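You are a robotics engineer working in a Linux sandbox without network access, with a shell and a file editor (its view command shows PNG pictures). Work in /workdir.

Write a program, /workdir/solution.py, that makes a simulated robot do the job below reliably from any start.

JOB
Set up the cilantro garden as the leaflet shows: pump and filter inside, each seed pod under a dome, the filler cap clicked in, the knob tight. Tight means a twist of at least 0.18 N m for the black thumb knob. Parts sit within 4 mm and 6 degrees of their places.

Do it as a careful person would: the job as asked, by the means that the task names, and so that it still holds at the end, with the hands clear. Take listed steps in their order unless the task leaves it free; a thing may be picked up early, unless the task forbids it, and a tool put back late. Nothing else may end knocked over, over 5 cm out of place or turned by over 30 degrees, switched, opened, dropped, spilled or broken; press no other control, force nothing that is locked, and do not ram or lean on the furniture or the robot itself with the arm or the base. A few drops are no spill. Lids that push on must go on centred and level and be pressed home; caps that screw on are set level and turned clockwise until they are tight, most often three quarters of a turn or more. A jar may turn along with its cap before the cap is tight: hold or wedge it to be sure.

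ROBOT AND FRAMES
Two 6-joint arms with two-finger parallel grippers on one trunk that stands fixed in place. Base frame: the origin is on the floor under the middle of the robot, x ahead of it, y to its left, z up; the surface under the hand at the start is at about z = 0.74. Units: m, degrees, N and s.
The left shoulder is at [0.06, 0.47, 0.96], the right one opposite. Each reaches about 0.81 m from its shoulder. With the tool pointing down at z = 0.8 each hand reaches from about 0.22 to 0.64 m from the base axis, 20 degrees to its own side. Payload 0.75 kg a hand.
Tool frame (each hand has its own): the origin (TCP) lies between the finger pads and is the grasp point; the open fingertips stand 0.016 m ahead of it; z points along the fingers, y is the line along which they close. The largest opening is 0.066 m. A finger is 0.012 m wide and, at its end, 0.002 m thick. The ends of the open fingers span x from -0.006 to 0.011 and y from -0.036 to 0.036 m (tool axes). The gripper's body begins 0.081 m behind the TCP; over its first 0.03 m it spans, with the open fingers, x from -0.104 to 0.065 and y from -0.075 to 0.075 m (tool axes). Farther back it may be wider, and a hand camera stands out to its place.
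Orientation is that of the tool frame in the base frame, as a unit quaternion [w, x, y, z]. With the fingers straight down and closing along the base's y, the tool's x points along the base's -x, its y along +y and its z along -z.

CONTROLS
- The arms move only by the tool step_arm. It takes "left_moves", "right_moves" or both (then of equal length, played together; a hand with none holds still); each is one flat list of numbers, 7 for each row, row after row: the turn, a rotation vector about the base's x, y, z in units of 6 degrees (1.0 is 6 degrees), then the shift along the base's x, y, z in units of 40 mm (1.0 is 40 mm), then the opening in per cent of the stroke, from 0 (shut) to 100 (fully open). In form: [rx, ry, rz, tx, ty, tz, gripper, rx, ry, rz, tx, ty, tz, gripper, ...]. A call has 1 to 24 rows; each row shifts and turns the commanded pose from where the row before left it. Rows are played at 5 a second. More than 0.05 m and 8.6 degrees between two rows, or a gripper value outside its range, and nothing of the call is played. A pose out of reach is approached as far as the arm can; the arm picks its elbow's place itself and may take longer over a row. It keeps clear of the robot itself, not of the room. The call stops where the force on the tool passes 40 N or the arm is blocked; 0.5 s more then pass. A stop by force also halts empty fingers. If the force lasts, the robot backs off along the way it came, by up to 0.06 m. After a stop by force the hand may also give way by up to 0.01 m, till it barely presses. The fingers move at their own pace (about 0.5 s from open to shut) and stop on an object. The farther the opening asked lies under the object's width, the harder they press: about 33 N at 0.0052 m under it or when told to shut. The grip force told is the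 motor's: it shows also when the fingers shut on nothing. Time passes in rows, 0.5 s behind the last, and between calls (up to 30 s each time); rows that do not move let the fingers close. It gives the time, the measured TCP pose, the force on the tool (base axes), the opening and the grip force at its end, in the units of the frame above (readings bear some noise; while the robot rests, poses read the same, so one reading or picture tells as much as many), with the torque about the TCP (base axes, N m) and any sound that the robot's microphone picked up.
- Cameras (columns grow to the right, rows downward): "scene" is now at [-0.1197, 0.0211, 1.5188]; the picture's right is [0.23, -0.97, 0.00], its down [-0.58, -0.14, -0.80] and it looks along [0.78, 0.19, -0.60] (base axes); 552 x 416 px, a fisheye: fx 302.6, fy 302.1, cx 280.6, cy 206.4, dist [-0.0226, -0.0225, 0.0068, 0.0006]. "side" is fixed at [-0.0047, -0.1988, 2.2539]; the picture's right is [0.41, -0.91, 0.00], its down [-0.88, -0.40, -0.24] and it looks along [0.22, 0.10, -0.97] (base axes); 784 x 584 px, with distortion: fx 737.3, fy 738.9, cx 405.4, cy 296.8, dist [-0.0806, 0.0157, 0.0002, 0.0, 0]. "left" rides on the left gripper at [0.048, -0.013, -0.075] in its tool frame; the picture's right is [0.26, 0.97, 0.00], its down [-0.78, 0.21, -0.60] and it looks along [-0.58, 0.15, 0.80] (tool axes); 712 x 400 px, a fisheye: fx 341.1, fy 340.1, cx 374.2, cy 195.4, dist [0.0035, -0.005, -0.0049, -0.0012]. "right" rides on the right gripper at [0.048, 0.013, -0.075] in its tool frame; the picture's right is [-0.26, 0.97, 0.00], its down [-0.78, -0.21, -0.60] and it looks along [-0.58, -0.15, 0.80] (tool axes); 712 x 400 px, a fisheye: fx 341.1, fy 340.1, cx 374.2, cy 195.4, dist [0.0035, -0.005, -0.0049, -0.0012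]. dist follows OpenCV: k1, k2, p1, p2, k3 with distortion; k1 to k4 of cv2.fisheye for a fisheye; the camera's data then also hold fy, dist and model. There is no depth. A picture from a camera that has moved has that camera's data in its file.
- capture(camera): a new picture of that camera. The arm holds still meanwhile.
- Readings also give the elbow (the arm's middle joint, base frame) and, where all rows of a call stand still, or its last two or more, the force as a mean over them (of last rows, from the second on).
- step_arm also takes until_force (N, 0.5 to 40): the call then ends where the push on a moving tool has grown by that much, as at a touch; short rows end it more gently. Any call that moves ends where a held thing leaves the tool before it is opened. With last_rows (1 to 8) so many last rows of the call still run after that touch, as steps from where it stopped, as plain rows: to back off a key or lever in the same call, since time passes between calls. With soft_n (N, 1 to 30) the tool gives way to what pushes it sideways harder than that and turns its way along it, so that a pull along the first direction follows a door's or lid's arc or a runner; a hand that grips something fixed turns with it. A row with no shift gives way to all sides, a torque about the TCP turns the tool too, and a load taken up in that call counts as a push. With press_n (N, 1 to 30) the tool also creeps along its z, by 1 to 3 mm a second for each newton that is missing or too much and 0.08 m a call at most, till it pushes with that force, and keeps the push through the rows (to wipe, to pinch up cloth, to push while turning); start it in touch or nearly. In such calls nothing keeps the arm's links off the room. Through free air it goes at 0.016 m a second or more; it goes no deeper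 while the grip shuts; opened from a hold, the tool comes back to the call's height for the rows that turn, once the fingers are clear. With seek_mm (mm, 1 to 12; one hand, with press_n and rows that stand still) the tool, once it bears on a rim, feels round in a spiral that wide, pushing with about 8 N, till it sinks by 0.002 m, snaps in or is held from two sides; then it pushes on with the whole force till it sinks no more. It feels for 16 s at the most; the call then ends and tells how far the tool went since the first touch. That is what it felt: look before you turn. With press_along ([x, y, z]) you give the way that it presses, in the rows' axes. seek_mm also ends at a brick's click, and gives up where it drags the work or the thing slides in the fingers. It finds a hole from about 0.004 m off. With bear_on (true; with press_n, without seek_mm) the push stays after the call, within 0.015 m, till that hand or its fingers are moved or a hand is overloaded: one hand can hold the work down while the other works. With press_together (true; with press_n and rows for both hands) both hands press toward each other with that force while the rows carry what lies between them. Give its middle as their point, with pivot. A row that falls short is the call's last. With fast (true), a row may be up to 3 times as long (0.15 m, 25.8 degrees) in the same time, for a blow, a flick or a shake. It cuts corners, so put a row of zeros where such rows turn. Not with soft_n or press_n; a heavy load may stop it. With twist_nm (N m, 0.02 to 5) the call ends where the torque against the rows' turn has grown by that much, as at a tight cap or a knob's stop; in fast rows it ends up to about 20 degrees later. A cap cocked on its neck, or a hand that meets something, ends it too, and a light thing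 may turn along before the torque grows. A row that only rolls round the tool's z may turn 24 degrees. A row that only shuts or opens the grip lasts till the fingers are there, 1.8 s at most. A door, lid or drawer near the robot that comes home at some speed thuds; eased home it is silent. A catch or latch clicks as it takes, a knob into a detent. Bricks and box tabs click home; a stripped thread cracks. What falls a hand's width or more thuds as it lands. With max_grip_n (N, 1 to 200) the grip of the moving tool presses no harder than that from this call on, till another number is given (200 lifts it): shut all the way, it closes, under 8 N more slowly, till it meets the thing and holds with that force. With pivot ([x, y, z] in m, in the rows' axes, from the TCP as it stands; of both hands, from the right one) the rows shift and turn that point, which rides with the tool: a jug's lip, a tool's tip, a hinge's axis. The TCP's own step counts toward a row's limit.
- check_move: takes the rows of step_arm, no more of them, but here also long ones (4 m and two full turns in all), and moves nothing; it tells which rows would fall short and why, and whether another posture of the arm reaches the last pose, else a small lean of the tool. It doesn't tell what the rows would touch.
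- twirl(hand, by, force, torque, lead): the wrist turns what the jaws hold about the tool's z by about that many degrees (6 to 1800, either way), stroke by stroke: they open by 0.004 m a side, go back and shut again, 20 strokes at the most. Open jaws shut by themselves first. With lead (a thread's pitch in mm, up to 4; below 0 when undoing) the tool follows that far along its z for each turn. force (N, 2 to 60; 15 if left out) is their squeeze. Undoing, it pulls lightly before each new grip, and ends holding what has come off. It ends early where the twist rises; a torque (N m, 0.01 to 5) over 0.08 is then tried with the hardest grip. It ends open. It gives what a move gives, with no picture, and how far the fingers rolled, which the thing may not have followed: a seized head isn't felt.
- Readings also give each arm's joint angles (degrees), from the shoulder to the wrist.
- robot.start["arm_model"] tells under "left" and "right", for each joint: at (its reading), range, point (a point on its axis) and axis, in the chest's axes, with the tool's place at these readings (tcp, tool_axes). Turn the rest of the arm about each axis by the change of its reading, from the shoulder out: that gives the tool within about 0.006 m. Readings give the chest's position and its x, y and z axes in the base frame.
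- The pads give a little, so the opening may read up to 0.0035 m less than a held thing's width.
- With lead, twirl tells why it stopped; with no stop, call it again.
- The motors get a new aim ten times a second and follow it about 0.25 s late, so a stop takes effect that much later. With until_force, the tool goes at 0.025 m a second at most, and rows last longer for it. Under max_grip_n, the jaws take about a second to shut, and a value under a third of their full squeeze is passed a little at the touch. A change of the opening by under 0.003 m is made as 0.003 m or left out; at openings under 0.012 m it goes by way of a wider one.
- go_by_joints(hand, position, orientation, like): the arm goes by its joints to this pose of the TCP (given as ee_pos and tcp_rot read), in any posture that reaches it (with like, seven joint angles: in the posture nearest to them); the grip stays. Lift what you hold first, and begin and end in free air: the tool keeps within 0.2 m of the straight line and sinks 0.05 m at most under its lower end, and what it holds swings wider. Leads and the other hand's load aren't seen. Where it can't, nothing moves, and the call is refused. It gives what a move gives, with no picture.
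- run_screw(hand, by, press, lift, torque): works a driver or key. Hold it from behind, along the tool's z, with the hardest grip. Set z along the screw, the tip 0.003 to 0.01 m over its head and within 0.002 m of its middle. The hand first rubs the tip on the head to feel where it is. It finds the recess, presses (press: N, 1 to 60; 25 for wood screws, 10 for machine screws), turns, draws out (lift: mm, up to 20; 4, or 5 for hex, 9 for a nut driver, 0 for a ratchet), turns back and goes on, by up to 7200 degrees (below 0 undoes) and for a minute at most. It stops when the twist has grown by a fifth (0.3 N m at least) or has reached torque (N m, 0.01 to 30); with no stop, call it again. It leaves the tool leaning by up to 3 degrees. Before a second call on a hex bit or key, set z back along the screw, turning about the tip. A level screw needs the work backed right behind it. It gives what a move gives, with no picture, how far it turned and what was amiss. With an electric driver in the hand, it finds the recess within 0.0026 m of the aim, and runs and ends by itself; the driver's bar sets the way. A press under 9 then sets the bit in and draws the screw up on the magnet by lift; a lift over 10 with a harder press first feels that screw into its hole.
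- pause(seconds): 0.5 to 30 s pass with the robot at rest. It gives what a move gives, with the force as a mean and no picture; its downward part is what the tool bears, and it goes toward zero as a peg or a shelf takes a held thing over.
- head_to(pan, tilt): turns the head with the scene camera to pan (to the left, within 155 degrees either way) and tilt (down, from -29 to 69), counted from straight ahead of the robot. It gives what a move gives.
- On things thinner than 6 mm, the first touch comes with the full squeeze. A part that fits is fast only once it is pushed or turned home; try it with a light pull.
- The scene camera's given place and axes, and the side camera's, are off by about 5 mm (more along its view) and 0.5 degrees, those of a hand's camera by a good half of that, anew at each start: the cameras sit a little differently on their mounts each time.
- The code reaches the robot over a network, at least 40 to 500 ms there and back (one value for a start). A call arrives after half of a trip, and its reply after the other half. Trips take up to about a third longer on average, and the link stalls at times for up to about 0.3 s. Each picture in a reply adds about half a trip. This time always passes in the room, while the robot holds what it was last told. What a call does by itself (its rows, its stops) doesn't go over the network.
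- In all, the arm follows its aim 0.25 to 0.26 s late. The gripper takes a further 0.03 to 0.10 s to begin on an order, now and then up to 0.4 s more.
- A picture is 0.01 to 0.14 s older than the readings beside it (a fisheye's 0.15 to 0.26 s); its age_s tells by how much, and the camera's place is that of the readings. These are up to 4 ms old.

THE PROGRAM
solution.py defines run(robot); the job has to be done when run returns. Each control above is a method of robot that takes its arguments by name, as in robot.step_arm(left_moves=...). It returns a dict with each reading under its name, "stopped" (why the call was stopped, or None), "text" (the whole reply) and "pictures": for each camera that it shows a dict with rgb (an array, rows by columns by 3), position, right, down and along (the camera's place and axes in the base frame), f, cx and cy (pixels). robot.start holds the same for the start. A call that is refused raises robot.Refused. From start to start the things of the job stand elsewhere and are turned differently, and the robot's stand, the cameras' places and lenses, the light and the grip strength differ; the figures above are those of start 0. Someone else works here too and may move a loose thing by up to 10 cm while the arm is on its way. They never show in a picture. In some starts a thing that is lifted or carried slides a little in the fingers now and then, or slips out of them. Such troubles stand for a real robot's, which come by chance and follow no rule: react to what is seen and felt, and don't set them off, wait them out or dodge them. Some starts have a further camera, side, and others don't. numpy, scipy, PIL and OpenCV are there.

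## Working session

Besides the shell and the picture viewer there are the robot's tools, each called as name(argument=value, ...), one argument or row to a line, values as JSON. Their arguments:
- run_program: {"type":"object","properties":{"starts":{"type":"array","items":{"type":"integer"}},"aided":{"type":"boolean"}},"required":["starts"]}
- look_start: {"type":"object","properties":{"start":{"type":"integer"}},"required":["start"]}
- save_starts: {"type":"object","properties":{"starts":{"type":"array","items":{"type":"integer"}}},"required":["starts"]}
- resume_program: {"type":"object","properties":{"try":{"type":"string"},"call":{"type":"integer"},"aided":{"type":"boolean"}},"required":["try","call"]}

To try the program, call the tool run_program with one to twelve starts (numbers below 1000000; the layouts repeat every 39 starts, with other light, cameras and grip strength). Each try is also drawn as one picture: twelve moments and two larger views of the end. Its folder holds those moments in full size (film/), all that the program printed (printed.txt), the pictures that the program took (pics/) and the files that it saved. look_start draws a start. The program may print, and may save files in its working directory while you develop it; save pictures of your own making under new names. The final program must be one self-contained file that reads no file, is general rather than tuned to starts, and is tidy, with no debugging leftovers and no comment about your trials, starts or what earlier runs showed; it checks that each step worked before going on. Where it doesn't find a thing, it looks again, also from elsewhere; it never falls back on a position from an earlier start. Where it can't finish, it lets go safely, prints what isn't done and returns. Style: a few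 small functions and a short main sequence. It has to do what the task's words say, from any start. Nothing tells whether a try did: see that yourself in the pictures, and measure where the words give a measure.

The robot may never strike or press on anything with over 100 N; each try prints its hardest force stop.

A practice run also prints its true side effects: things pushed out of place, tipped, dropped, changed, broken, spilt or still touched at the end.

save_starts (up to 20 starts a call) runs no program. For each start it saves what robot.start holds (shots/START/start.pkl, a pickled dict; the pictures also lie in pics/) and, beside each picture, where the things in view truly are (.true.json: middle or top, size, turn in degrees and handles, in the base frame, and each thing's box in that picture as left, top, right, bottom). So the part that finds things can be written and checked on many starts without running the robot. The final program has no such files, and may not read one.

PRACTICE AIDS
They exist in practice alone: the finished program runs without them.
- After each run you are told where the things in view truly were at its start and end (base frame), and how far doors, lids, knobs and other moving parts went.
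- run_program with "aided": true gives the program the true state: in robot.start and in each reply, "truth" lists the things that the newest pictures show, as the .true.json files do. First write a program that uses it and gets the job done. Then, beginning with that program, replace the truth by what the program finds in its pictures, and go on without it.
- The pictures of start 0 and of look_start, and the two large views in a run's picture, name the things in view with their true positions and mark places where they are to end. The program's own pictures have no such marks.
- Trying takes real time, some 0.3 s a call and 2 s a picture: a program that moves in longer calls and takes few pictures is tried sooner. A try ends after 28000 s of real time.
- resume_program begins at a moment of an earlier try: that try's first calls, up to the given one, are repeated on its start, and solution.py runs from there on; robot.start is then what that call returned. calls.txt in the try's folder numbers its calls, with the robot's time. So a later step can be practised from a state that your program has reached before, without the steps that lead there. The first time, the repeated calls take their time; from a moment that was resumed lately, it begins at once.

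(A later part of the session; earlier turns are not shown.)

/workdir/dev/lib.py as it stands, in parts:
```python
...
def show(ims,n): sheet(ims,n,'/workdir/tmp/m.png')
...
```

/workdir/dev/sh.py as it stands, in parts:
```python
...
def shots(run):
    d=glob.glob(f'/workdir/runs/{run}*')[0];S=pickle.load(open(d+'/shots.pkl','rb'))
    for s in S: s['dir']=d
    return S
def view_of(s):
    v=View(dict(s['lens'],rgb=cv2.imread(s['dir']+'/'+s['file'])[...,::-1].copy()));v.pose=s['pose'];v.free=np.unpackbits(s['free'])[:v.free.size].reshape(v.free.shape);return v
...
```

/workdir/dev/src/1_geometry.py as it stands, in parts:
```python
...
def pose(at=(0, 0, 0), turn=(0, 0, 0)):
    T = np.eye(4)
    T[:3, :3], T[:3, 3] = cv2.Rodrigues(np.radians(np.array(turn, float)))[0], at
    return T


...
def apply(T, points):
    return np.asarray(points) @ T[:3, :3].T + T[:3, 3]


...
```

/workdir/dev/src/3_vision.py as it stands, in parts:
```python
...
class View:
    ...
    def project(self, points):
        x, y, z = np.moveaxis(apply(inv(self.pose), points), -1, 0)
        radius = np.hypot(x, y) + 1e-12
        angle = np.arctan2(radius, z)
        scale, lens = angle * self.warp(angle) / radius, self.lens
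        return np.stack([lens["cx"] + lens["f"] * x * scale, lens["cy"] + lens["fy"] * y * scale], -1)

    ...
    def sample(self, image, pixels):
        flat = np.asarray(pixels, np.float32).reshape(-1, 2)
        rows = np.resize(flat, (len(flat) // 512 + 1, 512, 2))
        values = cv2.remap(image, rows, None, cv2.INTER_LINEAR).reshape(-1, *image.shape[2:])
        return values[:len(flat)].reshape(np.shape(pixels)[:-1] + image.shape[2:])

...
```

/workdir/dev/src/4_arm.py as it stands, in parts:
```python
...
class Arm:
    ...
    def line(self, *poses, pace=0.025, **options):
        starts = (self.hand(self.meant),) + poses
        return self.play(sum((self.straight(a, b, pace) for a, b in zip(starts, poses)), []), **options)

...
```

```bash
cd /workdir/runs; cut -c1-220 017_start9/log.txt | head -120
```

```text
 155     0 step    ===== deck cpu 1
 155     0 plan    deck <114 -1 833 y-90 l0> cost 0.0 ('left', '<116 -1 864 y180 l180>', 0.014)
   new keys {'stopped': 'None', 'text': 'clock: 355.7\nleft_ee_pos: [0.3275, 0.0358, 0.8654]\nleft_tcp_rot: [-0.038, -0.031, 0.999, 0.001]\nleft_force: [-2.2, 4.2, 0.6]\nleft_torque: [-0.02, 0.03', 'clock': '355.7', 'lef
   new keys {'left_mean force': '[-2.18, 3.25, -0.09]', 'right_mean force': '[0.18, 0.07, -0.02]'}
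   new keys {'taken': ''}
 158   357 locate  tank share 0.78 [-0.1 0.3 -0.2 | -0.0 0.1 0.1]
 161   361 locate  deck share 0.76 [0.7 0.2 1.7 | -0.1 0.2 -0.0]
 165   366 grip    deck left gap 13.5 grip 33.3 [0.2 -0.1 -1.6 | -0.2 0.1 0.2]
 169   372 hold    deck share 0.83 [-0.2 0.0 0.3 | -0.3 -0.0 0.0]
 170   372 locate  tank share 0.68 [1.0 -0.4 0.2 | 0.0 -0.0 -0.1]
 170   372 locate  tank share 0.00 [-0.3 0.3 -0.2 | -0.0 0.1 0.1]
 170   372 recall  [0.0 0.0 0.0 | 0.0 -0.0 0.0]
 173   376 over    deck to home (1.6 -1.4 21.4 | 0.0 4.0 0.0) to aim (-0.3 0.6 -0.8 | 0.0 0.5 0.0) gap 13.5 F [ 2.3 -3.5 -2.4] 
 174   378 in      deck to home (-0.8 -1.8 10.0 | -0.3 0.2 0.2) to aim (-0.8 -1.8 -2.0 | -0.3 0.2 0.2) gap 13.5 F [ 1.2 -4.1 -2.8] 
 175   381 in      deck to home (0.7 0.9 5.0 | 0.1 -0.7 0.2) to aim (0.7 0.9 5.0 | 0.1 -0.7 0.2) gap 13.5 F [ 2.1 -3.1  2.8] 
 178   384 hold    deck share 0.81 [-0.0 0.1 0.0 | 0.3 0.1 -0.1]
 179   384 locate  tank share 0.70 [0.9 -0.5 0.1 | 0.0 -0.0 -0.0]
 179   384 locate  tank share 0.00 [-0.3 0.3 -0.2 | -0.0 0.1 0.1]
 179   384 recall  [0.0 0.0 0.0 | 0.0 -0.0 0.0]
 181   387 over    deck to home (1.5 -1.9 23.3 | 0.1 3.4 -0.0) to aim (-0.6 0.1 1.1 | 0.1 -0.1 -0.0) gap 13.5 F [-2.4  3.8 -2.6] 
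 182   390 in      deck to home (3.0 -0.3 18.3 | 0.3 -0.3 -0.2) to aim (3.0 -0.3 6.3 | 0.3 -0.3 -0.2) gap 13.5 F [-0.5 -1.9  5. ] 
 185   392 hold    deck share 0.82 [0.3 0.2 0.1 | 0.5 -1.0 0.3]
 186   392 locate  tank share 0.71 [1.0 -0.4 0.2 | 0.0 -0.0 -0.0]
 186   392 locate  tank share 0.00 [-0.3 0.3 -0.2 | -0.0 0.1 0.1]
 186   392 recall  [0.0 0.0 0.0 | 0.0 -0.0 -0.0]
 190   396 over    deck to home (1.3 -1.1 20.9 | -0.4 3.6 0.2) to aim (-0.7 0.9 -1.4 | -0.4 0.1 0.1) gap 13.5 F [-0.5 -0.3 -3.3] 
 191   399 in      deck to home (2.1 1.0 21.0 | 0.4 -0.5 0.1) to aim (2.1 1.0 9.0 | 0.4 -0.5 0.1) gap 13.5 F [ 1.9 -2.9  4.8] 
 194   401 hold    deck share 0.84 [0.4 0.0 -2.8 | 0.1 -1.4 0.2]
 195   401 locate  tank share 0.69 [0.9 -0.4 0.2 | 0.0 -0.0 -0.1]
 195   401 locate  tank share 0.00 [-0.3 0.3 -0.2 | -0.0 0.1 0.1]
 195   401 recall  [0.0 0.0 0.0 | 0.0 -0.0 0.0]
 198   404 over    deck to home (2.0 -2.7 21.3 | -0.1 3.7 -0.5) to aim (-0.0 -0.7 -0.9 | -0.1 0.2 -0.5) gap 13.5 F [ 0.5  0.2 -1.7] 
 199   407 in      deck to home (2.4 1.5 18.8 | 0.6 -0.5 0.1) to aim (2.4 1.5 6.8 | 0.6 -0.5 0.1) gap 13.5 F [ 1.9 -2.1  4.9] 
Trouble: the deck did not go in
 202   412 locate  tank share 0.60 [0.9 -0.6 0.3 | 0.0 -0.0 0.0]
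 206   422 hold    deck share 0.87 [-0.0 0.1 0.1 | 0.1 -0.0 -0.0]
 214   431 map     22 things
 214   431 plan    deck <114 0 833 y90 l0> cost 0.0 ('left', '<112 0 864 y-0 l180>', 0.014)
 218   440 locate  tank share 0.77 [-0.3 0.4 -0.2 | -0.0 0.1 0.1]
 222   449 locate  deck share 0.73 [0.2 -0.1 1.7 | -0.3 -0.0 -0.0]
 226   454 grip    deck left gap 13.5 grip 32.9 [0.4 0.2 -0.3 | 0.2 -0.1 -0.0]
 231   464 hold    deck share 0.85 [0.1 0.1 -0.0 | -0.0 -0.1 0.1]
 232   464 locate  tank share 0.70 [0.5 -0.5 0.1 | 0.0 -0.1 -0.0]
 232   464 locate  tank share 0.00 [-0.3 0.4 -0.3 | -0.0 0.1 0.1]
 232   464 recall  [0.0 0.0 0.0 | -0.0 -0.0 -0.0]
 234   466 over    deck to home (1.8 -2.2 21.2 | 0.2 3.4 -0.0) to aim (-0.2 -0.2 -1.0 | 0.2 -0.1 0.0) gap 13.5 F [ 0.6 -0.1 -1.1] 
 235   469 in      deck to home (-0.6 -1.3 7.4 | -0.5 0.4 0.2) to aim (-0.6 -1.3 -4.6 | -0.5 0.4 0.2) gap 13.5 F [ 2.7 -4.  -3. ] 
 236   472 in      deck to home (0.9 0.7 4.9 | -0.2 -0.1 0.2) to aim (0.9 0.7 4.9 | -0.2 -0.1 0.2) gap 13.5 F [ 3.2 -2.4  3.1] 
 239   475 hold    deck share 0.82 [0.0 -0.0 0.0 | -0.2 -0.1 -0.2]
 240   475 locate  tank share 0.69 [0.6 -0.5 0.1 | 0.0 -0.0 -0.0]
 240   475 locate  tank share 0.00 [-0.3 0.4 -0.3 | -0.0 0.1 0.1]
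 240   475 recall  [0.0 0.0 0.0 | 0.0 -0.0 0.0]
 242   477 over    deck to home (2.0 -2.2 21.5 | -0.1 3.7 -0.1) to aim (0.1 -0.2 -0.8 | -0.1 0.2 -0.1) gap 13.5 F [-2.4  3.6 -2. ] 
 243   480 in      deck to home (2.4 1.2 18.9 | 0.4 -0.4 -0.2) to aim (2.4 1.2 6.9 | 0.4 -0.4 -0.2) gap 13.5 F [ 0.2 -0.6  2.5] 
 246   482 hold    deck share 0.83 [-0.0 0.0 0.0 | 0.1 -0.1 0.1]
 247   482 locate  tank share 0.70 [0.7 -0.4 0.1 | 0.0 -0.0 -0.1]
 247   482 locate  tank share 1.00 [-0.2 0.4 -0.3 | -0.0 0.1 -0.0]
 247   482 recall  [0.0 0.0 -0.0 | -0.0 0.0 -0.1]
 251   486 over    deck to home (1.5 -3.3 21.3 | -0.1 3.9 0.2) to aim (-0.5 -1.3 -1.0 | -0.1 0.4 0.2) gap 13.5 F [ 1.4 -1.1 -4.2] 
 252   489 in      deck to home (1.9 1.0 18.7 | 0.5 -0.4 -0.1) to aim (1.9 1.0 6.7 | 0.5 -0.4 -0.1) gap 13.5 F [ 1.1 -1.1  3.8] 
 255   491 hold    deck share 0.82 [0.1 0.1 -0.0 | 0.2 -0.3 0.1]
 256   491 locate  tank share 0.70 [0.7 -0.5 0.1 | 0.0 -0.0 -0.1]
 256   491 locate  tank share 0.00 [-0.3 0.4 -0.3 | -0.0 0.1 0.1]
 256   491 recall  [0.0 0.0 0.0 | 0.0 -0.0 0.0]
 258   494 over    deck to home (2.2 -1.7 22.6 | 0.2 3.6 -0.1) to aim (0.1 0.3 0.4 | 0.2 0.1 -0.1) gap 13.5 F [-2.1  4.5 -1.6] 
 259   497 in      deck to home (3.2 -0.9 18.3 | 0.4 -0.5 0.1) to aim (3.2 -0.9 6.3 | 0.4 -0.5 0.1) gap 13.5 F [ 0.8 -1.9  4.7] 
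Trouble: the deck did not go in
 262   502 locate  tank share 0.61 [0.7 -0.6 0.3 | 0.0 -0.0 -0.1]
 266   513 hold    deck share 0.87 [-0.1 -0.1 -4.4 | -0.6 0.2 -0.0]
 274   521 map     22 things
 274   521 plan    deck <116 -2 833 y90 l0> cost 0.0 ('left', '<114 -1 864 y-0 l180>', 0.014)
 278   530 locate  tank share 0.79 [-0.4 0.3 -0.3 | -0.0 0.1 0.1]
 282   539 locate  deck share 0.74 [-0.1 0.1 1.7 | -0.4 0.0 -0.1]
 287   544 grip    deck left gap 13.5 grip 32.7 [-0.1 -0.3 -0.3 | 0.3 -0.2 0.1]
 292   554 hold    deck share 0.86 [-0.0 0.3 -3.3 | -0.2 -0.4 -0.0]
 293   554 locate  tank share 0.71 [0.5 -0.4 0.1 | 0.0 -0.1 0.0]
 293   554 locate  tank share 0.00 [-0.4 0.3 -0.3 | -0.0 0.1 0.1]
 293   554 recall  [0.0 0.0 0.0 | -0.0 0.0 0.0]
 297   559 over    deck to home (1.7 -2.7 22.1 | -0.1 3.8 -0.3) to aim (-0.4 -0.7 -0.2 | -0.1 0.3 -0.3) gap 13.5 F [ 0.8 -1.1 -2.9] 
 298   562 in      deck to home (-0.8 -0.6 9.5 | 0.1 0.3 -0.2) to aim (-0.8 -0.6 -2.5 | 0.1 0.3 -0.2) gap 13.5 F [ 2.2 -4.5 -3.5] 
 299   565 in      deck to home (0.0 0.6 4.9 | 0.3 -0.4 0.0) to aim (0.0 0.6 4.9 | 0.3 -0.4 0.0) gap 13.5 F [ 2.7 -3.4  1.8] 
 302   567 hold    deck share 0.85 [-0.1 0.1 0.0 | 0.1 0.3 -0.1]
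 303   567 locate  tank share 0.70 [0.6 -0.4 0.1 | 0.0 -0.0 -0.1]
 303   567 locate  tank share 0.00 [-0.4 0.3 -0.3 | -0.0 0.1 0.1]
 303   567 recall  [0.0 0.0 0.0 | 0.0 0.0 0.0]
 307   572 over    deck to home (2.6 -2.0 20.8 | -0.2 3.8 0.1) to aim (0.6 0.0 -1.4 | -0.2 0.3 0.1) gap 13.5 F [ 1.9 -4.4 -3.7] 
 308   575 in      deck to home (-1.1 -1.4 10.2 | -0.1 0.0 -0.3) to aim (-1.1 -1.4 -1.8 | -0.1 0.0 -0.3) gap 13.5 F [ 2.6 -5.5 -2.7] 
 309   578 in      deck to home (-0.2 0.6 5.4 | 0.3 -0.6 -0.1) to aim (-0.2 0.6 5.4 | 0.3 -0.6 -0.1) gap 13.5 F [ 3.7 -3.7  2.2] 
 312   580 hold    deck share 0.85 [-0.0 0.1 -0.0 | 0.1 0.0 0.1]
 313   580 locate  tank share 0.69 [0.5 -0.5 0.1 | 0.0 -0.0 -0.1]
 313   580 locate  tank share 0.00 [-0.4 0.3 -0.3 | -0.0 0.1 0.1]
 313   580 recall  [0.0 0.0 0.0 | 0.0 -0.0 -0.0]
 315   583 over    deck to home (1.3 -1.2 22.3 | 0.2 3.6 0.1) to aim (-0.7 0.8 0.0 | 0.2 0.1 0.1) gap 13.5 F [-1.7  4.4 -2.4] 
 316   586 in      deck to home (0.7 -0.4 8.2 | -0.6 0.5 0.1) to aim (0.7 -0.4 -3.8 | -0.6 0.5 0.1) gap 13.5 F [ 1.1 -2.  -2. ] 
 317   590 in      deck to home (1.0 0.6 5.9 | 0.0 0.2 -0.1) to aim (1.0 0.6 5.9 | 0.0 0.2 -0.1) gap 13.5 F [1.5 0.6 4.1] 
 320   592 hold    deck share 0.83 [-0.1 -0.3 0.1 | -0.6 -0.1 0.0]
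 321   592 locate  tank share 0.70 [0.6 -0.3 0.1 | 0.0 -0.0 -0.1]
 321   592 locate  tank share 1.00 [-0.4 0.3 -0.3 | -0.0 0.1 0.1]
 321   592 recall  [-0.0 -0.0 0.0 | 0.0 -0.0 -0.0]
 323   595 over    deck to home (2.4 -1.6 22.9 | 0.1 3.6 -0.2) to aim (0.3 0.4 0.7 | 0.1 0.1 -0.2) gap 13.5 F [-2.   3.6 -1.4] 
 324   598 in      deck to home (-0.5 -1.3 7.8 | -0.1 0.1 0.3) to aim (-0.5 -1.3 -4.2 | -0.1 0.1 0.3) gap 13.5 F [ 2.9 -4.7 -3. ] 
 325   601 in      deck to home (0.7 0.8 4.8 | -0.0 -0.4 0.3) to aim (0.7 0.8 4.8 | -0.0 -0.4 0.3) gap 13.5 F [ 1.6 -1.7  3.4] 
Trouble: the deck did not go in
 328   606 locate  tank share 0.61 [0.6 -0.6 0.3 | 0.0 -0.0 -0.0]
 332   617 hold    deck share 0.87 [0.0 -0.0 0.1 | -0.2 -0.2 -0.1]
 340   627 map     22 things
 340   627 plan    deck <115 -1 833 y90 l0> cost 0.0 ('left', '<113 -1 864 y0 l180>', 0.014)
 344   636 locate  tank share 0.78 [-0.5 0.3 -0.5 | 0.0 0.1 0.0]
 348   645 locate  deck share 0.73 [-0.1 -0.0 1.7 | -0.4 0.0 0.0]
 353   651 grip    deck left gap 13.5 grip 33.0 [-0.8 -0.1 0.3 | -0.0 0.4 -0.0]
 358   661 hold    deck share 0.85 [0.0 0.1 -0.2 | -0.0 -0.1 -0.2]
 359   661 locate  tank share 0.69 [0.7 -0.2 0.1 | 0.0 -0.0 0.1]
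 359   661 locate  tank share 0.00 [-0.5 0.3 -0.6 | 0.0 0.1 0.0]
 359   661 recall  [0.0 0.0 0.0 | -0.0 0.0 0.0]
 362   665 over    deck to home (1.8 -2.8 21.9 | -0.1 3.5 -0.0) to aim (-0.2 -0.8 -0.4 | -0.1 -0.0 -0.0) gap 13.5 F [-2.7  4.2 -2.1] 
 363   668 in      deck to home (-0.5 -0.3 6.4 | -0.1 0.4 0.1) to aim (-0.5 -0.3 -5.6 | -0.1 0.4 0.1) gap 13.5 F [ 2.9 -4.8 -3.6] 
 364   671 in      deck to home (1.3 0.8 6.1 | 0.1 -0.5 -0.1) to aim (1.3 0.8 6.1 | 0.1 -0.5 -0.1) gap 13.5 F [ 2.6 -1.5  4.6] 
 367   674 hold    deck share 0.86 [-0.1 -0.0 0.1 | -0.1 0.1 0.2]
 368   674 locate  tank share 0.69 [0.6 -0.2 0.1 | 0.0 -0.0 0.0]
 368   674 locate  tank share 0.00 [-0.5 0.3 -0.6 | 0.0 0.1 0.0]
```

View /workdir/runs/017_start9/film.png

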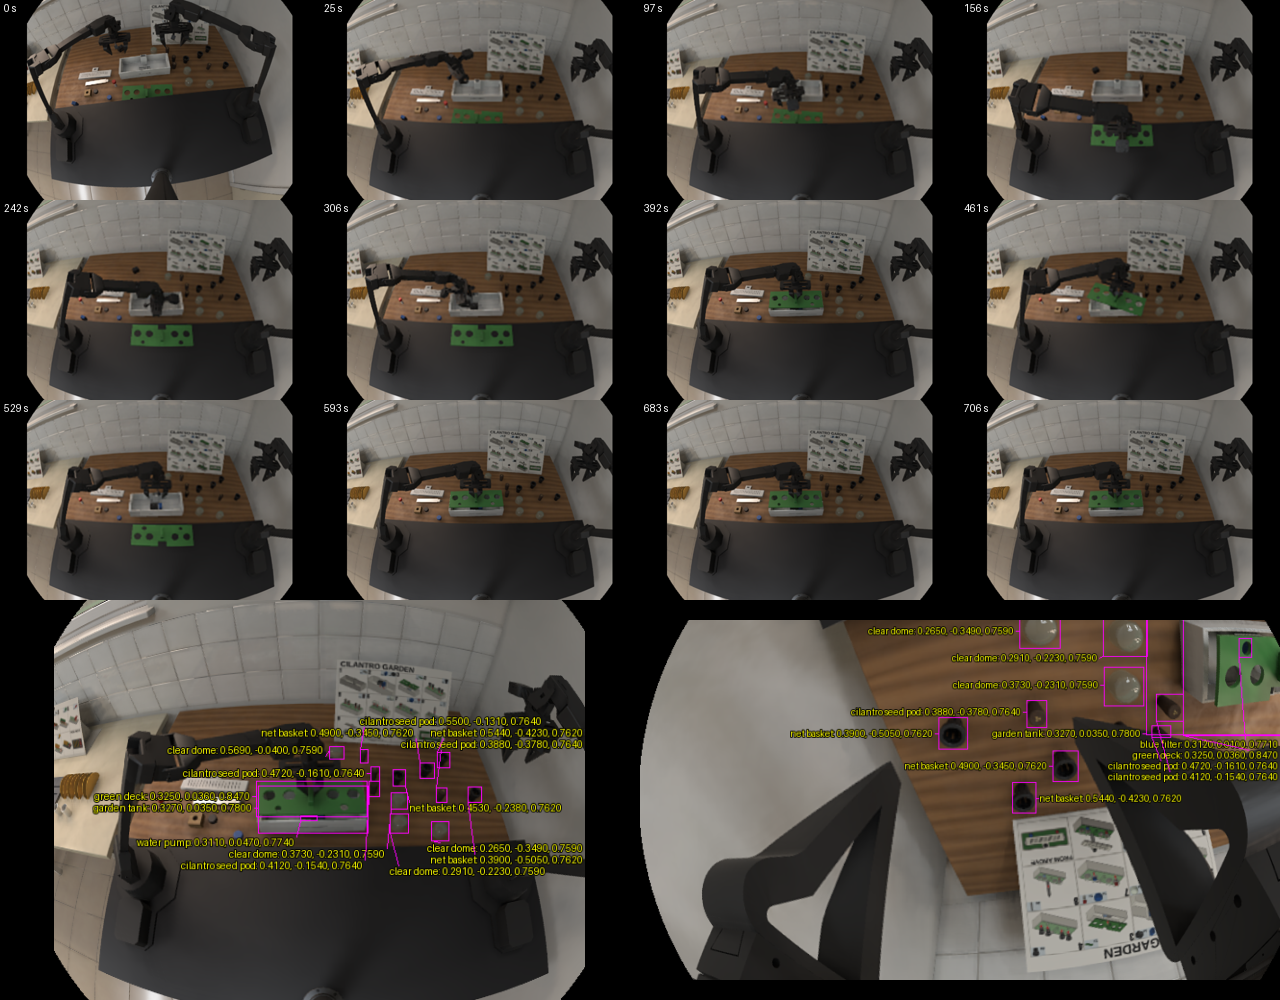

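```bash
. ~/.env; cd /workdir/dev; python sh.py 017_start9 158 169 s=2.4 k=1; cp ../tmp/m.png ../tmp/m2.png; cat ../shots/0/pics/000_scene.true.json | head -50; tail -20 ../runs/017_start9/log.txt | cut -c1-200
```

```text
{"time_s": 0.0, "things": [{"name": "garden tank", "centre": [0.57, 0.008, 0.78], "size": [0.304, 0.12, 0.08], "yaw": 179.0, "tilt": 0, "foot_top_z": [0.74, 0.82], "box": [306, 230, 356, 313]}, {"name": "water pump", "centre": [0.346, 0.507, 0.762], "size": [0.044, 0.034, 0.044], "yaw": 147.0, "tilt": 0, "foot_top_z": [0.74, 0.784], "box": [162, 280, 180, 299]}, {"name": "blue filter", "centre": [0.366, 0.145, 0.759], "size": [0.02, 0.034, 0.038], "yaw": -172.0, "tilt": 0, "foot_top_z": [0.74, 0.778], "box": [273, 305, 284, 317]}, {"name": "green deck", "centre": [0.276, 0.041, 0.755], "size": [0.291, 0.107, 0.03], "yaw": -87.0, "tilt": 0, "foot_top_z": [0.74, 0.77], "box": [251, 320, 362, 370]}, {"name": "net basket", "centre": [0.563, -0.118, 0.762], "size": [0.041, 0.041, 0.044], "yaw": -110.0, "tilt": 0, "foot_top_z": [0.74, 0.784], "box": [363, 268, 377, 283]}, {"name": "cilantro seed pod", "centre": [0.37, -0.42, 0.764], "size": [0.026, 0.026, 0.048], "yaw": 2.0, "tilt": 0, "foot_top_z": [0.74, 0.788], "box": [450, 323, 463, 338]}, {"name": "clear dome", "centre": [0.415, -0.107, 0.759], "size": [0.049, 0.049, 0.038], "yaw": 64.0, "tilt": 0, "foot_top_z": [0.74, 0.778], "box": [354, 303, 372, 322]}, {"name": "net basket", "centre": [0.603, -0.268, 0.762], "size": [0.041, 0.041, 0.044], "yaw": -125.0, "tilt": 0, "foot_top_z": [0.74, 0.784], "box": [404, 264, 417, 281]}, {"name": "cilantro seed pod", "centre": [0.584, -0.423, 0.764], "size": [0.026, 0.026, 0.048], "yaw": -41.0, "tilt": 0, "foot_top_z": [0.74, 0.788], "box": [444, 275, 455, 288]},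 {"name": "clear dome", "centre": [0.408, -0.254, 0.759], "size": [0.049, 0.049, 0.038], "yaw": -40.0, "tilt": 0, "foot_top_z": [0.74, 0.778], "box": [398, 310, 417, 330]}, {"name": "net basket", "centre": [0.479, -0.395, 0.762], "size": [0.041, 0.041, 0.044], "yaw": -3.0, "tilt": 0, "foot_top_z": [0.74, 0.784], "box": [439, 294, 455, 312]}, {"name": "cilantro seed pod", "centre": [0.473, -0.329, 0.764], "size": [0.026, 0.026, 0.048], "yaw": -31.0, "tilt": 0, "foot_top_z": [0.74, 0.788], "box": [423, 296, 436, 311]}, {"name": "clear dome", "centre": [0.26, -0.254, 0.759], "size": [0.049, 0.049, 0.038], "yaw": 86.0, "tilt": 0, "foot_top_z": [0.74, 0.778], "box": [396, 351, 418, 372]}, {"name": "net basket", "centre": [0.524, -0.191, 0.762], "size": [0.041, 0.041, 0.044], "yaw": -57.0, "tilt": 0, "foot_top_z": [0.74, 0.784], "box": [384, 279, 398, 295]}, {"name": "cilantro seed pod", "centre": [0.486, -0.127, 0.764], "size": [0.026, 0.026, 0.048], "yaw": -118.0, "tilt": 0, "foot_top_z": [0.74, 0.788], "box": [367, 286, 377, 301]}, {"name": "clear dome", "centre": [0.324, -0.158, 0.759], "size": [0.049, 0.049, 0.038], "yaw": -176.0, "tilt": 0, "foot_top_z": [0.74, 0.778], "box": [368, 330, 388, 350]}]}  File "solution.py", line 1569, in run
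    SPY.n, WORLD = CHECKPOINT[0], loads(base64.b64decode(CHECKPOINT[1])); finish(WORLD)
                                                                          ~~~~~~^^^^^^^
  File "solution.py", line 1467, in finish
    attempt(world, put_in, kind, home)
    ~~~~~~~^^^^^^^^^^^^^^^^^^^^^^^^^^^
  File "solution.py", line 1459, in attempt
    raise trouble
  File "solution.py", line 1455, in attempt
    return step(world, *arguments)
  File "solution.py", line 1475, in put_in
    install(world, kind, home)
    ~~~~~~~^^^^^^^^^^^^^^^^^^^
  File "solution.py", line 1231, in install
    seat = insert(world, arm, base, home, rehearsal)
  File "solution.py", line 1203, in insert
    raise Trouble(f"the {kind.name} did not go in", base)
<run_path>.Trouble: the deck did not go in

END call 392 clock 706 real time 853 cpu 35
```

View /workdir/tmp/m2.png

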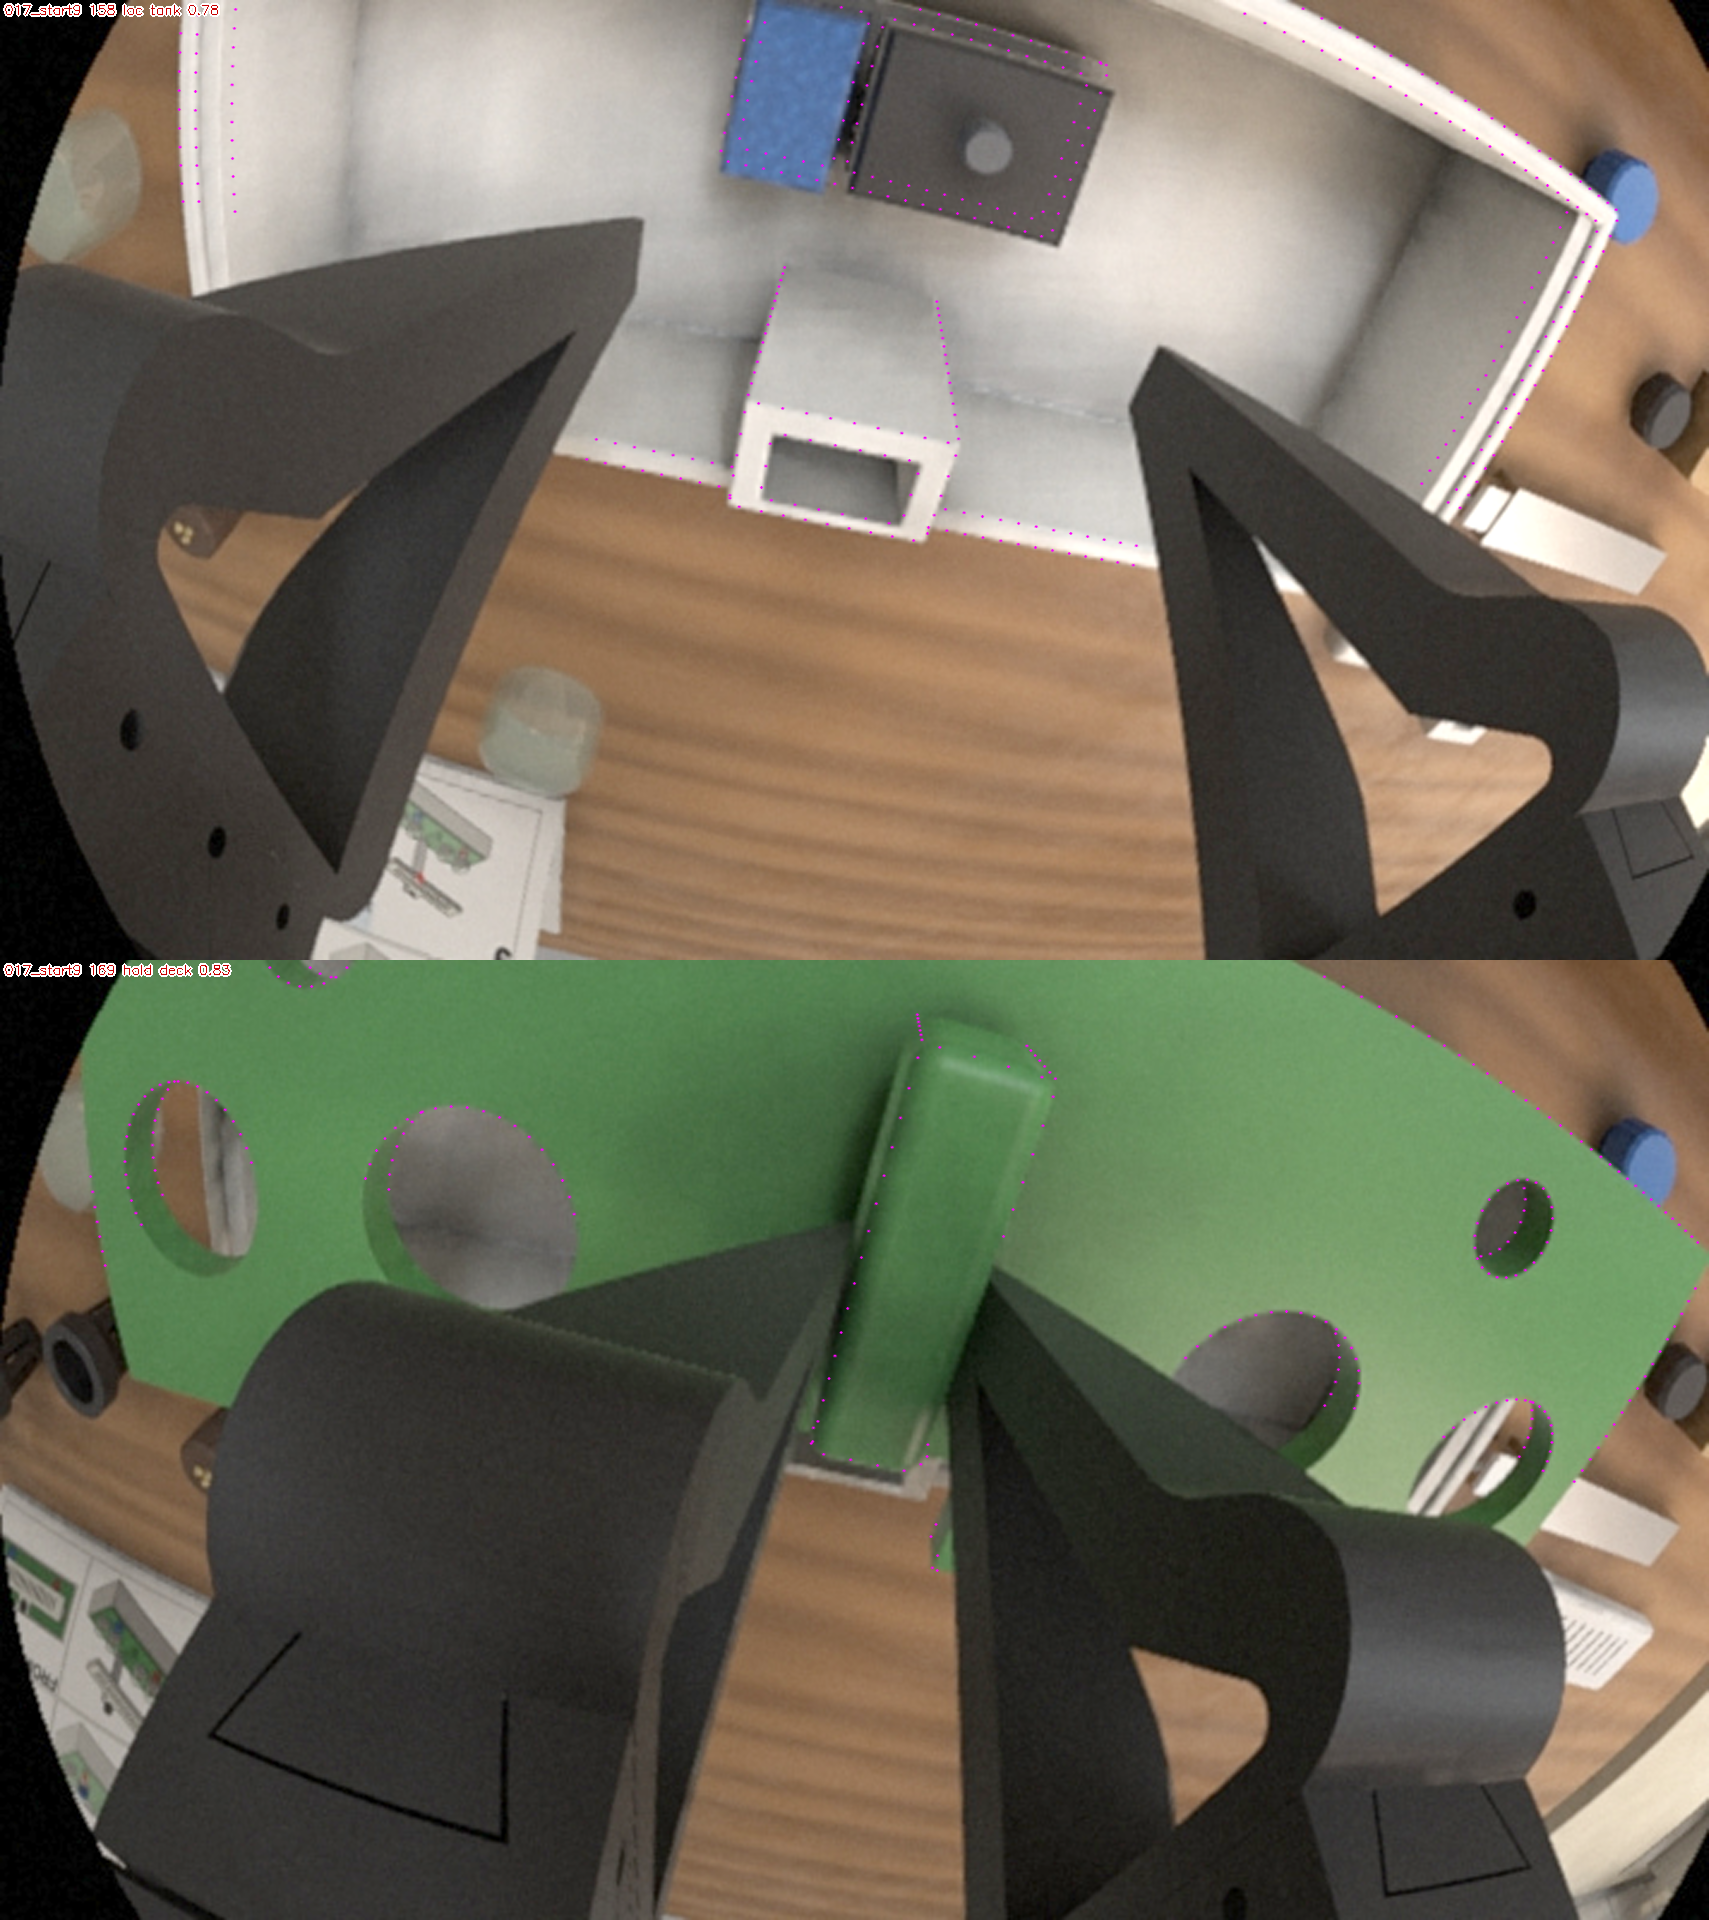

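```bash
. ~/.env; cd /workdir/dev; cat > a.py <<'EOF'
from sh import *
import matplotlib; matplotlib.use('Agg')
import matplotlib.pyplot as plt
EOF
python a.py 2>&1 | tail -1; cat plot.py; cat > a.py <<'EOF'
from sh import *
rows={0:[],1:[]}
for run in ['016_start9','016_start0','016_start1','016_start2','016_start4','016_start5','016_start6','016_start7','016_start10','017_start9']:
    S=shots(run)
    for s in S:
        if not s['tag'].startswith('loc tank') or s['arm'] is None or float(s['tag'].split()[-1])<.6 or s['arm']['load']=='deck': continue
        v=view_of(s);T=s['items'][0][1];eye=apply(inv(T),v.pose[:3,3]);g=cv2.cvtColor(v.rgb,cv2.COLOR_RGB2GRAY).astype(np.float32)
        for ax,half,al in ((0,.152,np.linspace(-.045,.045,60)),(1,.0598,np.r_[np.linspace(-.12,-.04,30),np.linspace(.04,.12,30)])):
          for sg in (-1,1):
            xs=half+np.arange(-.025,.008,.0001);P=np.zeros((len(al),len(xs),3));P[...,ax]=xs*sg;P[...,1-ax]=al[:,None];P[...,2]=.068
            px=v.project(apply(T,P));ok=(v.sample(v.free,px)>0).all(1)&(norm(P[:,0]-eye,axis=1)<.24)
            if ok.sum()<10: continue
            pr=v.sample(g,px)[ok].mean(0);sl=(half-eye[ax]*sg)/(eye[2]-.068)
            rows[ax].append((sl,pr/pr.max()))
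ims=[]
for ax in (0,1):
    R=sorted(rows[ax],key=lambda r:r[0]);print(len(R),np.round([r[0] for r in R],2))
    sls=np.linspace(-1.2,2.0,640);im=np.zeros((640,330))
    for i,sl in enumerate(sls):
        r=min(R,key=lambda r:abs(r[0]-sl))
        if abs(r[0]-sl)<.03: im[i]=r[1]
    im=cv2.cvtColor(np.uint8(255*cv2.resize(im,None,fx=2.5,fy=1.5)**1.5),cv2.COLOR_GRAY2RGB)
    for x in range(-25,8,5): cv2.line(im,(int((x+25)*25),0),(int((x+25)*25),960),(255,0,0),1);cv2.putText(im,str(x),(int((x+25)*25),12),0,.5,(255,255,0),1)
    for sl in (-1,-.5,0,.5,1,1.5): y=int((sl+1.2)*300);cv2.line(im,(0,y),(30,y),(0,255,0),1);cv2.putText(im,str(sl),(2,y-2),0,.5,(255,255,0),1)
    ims.append(im)
show(ims,2)
EOF
python a.py
```

```text
ModuleNotFoundError: No module named 'matplotlib'
import numpy as np, cv2
COL=[(200,0,0),(0,150,0),(0,0,220),(200,120,0),(160,0,160),(0,150,150),(0,0,0)]
def panel(series,title='',w=640,h=260):
    im=np.full((h,w,3),255,np.uint8)
    xs=np.concatenate([np.asarray(s[0],float) for s in series]);ys=np.concatenate([np.asarray(s[1],float) for s in series])
    x0,x1,y0,y1=xs.min(),xs.max()+1e-9,ys.min(),ys.max()+1e-9
    f=lambda x,y:(int(45+(x-x0)/(x1-x0)*(w-55)),int(h-20-(y-y0)/(y1-y0)*(h-40)))
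    for t in np.linspace(y0,y1,5):
        cv2.line(im,f(x0,t),f(x1,t),(225,225,225));cv2.putText(im,'%.2f'%t,(0,f(x0,t)[1]+4),0,.35,(0,0,0))
    for t in np.linspace(x0,x1,6): cv2.putText(im,'%.2f'%t,(f(t,y0)[0]-18,h-4),0,.35,(0,0,0))
    for k,s in enumerate(series):
        pts=[f(x,y) for x,y in zip(s[0],s[1])]
        if len(s)<3: cv2.polylines(im,[np.array(pts)],False,COL[k%7],1,cv2.LINE_AA)
        for p in pts: cv2.circle(im,p,2,COL[k%7],-1)
    cv2.putText(im,title,(50,12),0,.45,(0,0,0));return im
def grid(ims,n,path):
    h=max(i.shape[0] for i in ims);w=max(i.shape[1] for i in ims)
    out=np.zeros((h*((len(ims)+n-1)//n),w*n,3),np.uint8)
    for k,i in enumerate(ims): out[k//n*h:k//n*h+i.shape[0],k%n*w:k%n*w+i.shape[1]]=i
    cv2.imwrite(path,out[...,::-1])
54 [-0.06 -0.06 -0.03  0.02  0.57  0.83  0.86  0.86  0.9   1.04  1.04  1.06  1.06  1.14  1.25  1.28  1.29  1.3   1.32  1.32  1.33  1.34  1.36  1.4   1.41  1.42  1.47  1.59
  1.62  1.69  1.69  1.69  1.7   1.76  1.8   1.84  1.86  1.86  1.88  1.95  1.96  1.97  1.98  2.01  2.01  2.08  2.2   2.22  2.4   2.47  2.6   2.63  2.93  3.4 ]
87 [-0.14 -0.11 -0.09 -0.09 -0.09 -0.09 -0.09 -0.09 -0.08 -0.07 -0.07 -0.07 -0.07 -0.05 -0.05 -0.03 -0.02 -0.01 -0.01  0.02  0.07  0.07  0.09  0.09  0.11  0.12  0.12  0.13
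  0.13  0.13  0.14  0.14  0.14  0.15  0.18  0.18  0.19  0.2   0.22  0.22  0.26  0.27  0.3   0.32  0.44  0.5   0.51  0.51  0.52  0.53  0.62  0.63  0.67  0.75  0.75  0.76
  0.76  0.83  0.83  0.84  0.84  0.84  0.84  0.84  0.86  0.87  0.88  0.88  0.94  0.96  1.02  1.02  1.03  1.03  1.04  1.04  1.06  1.07  1.08  1.08  1.09  1.1   1.1   1.12
  1.14  1.18  1.23]
```

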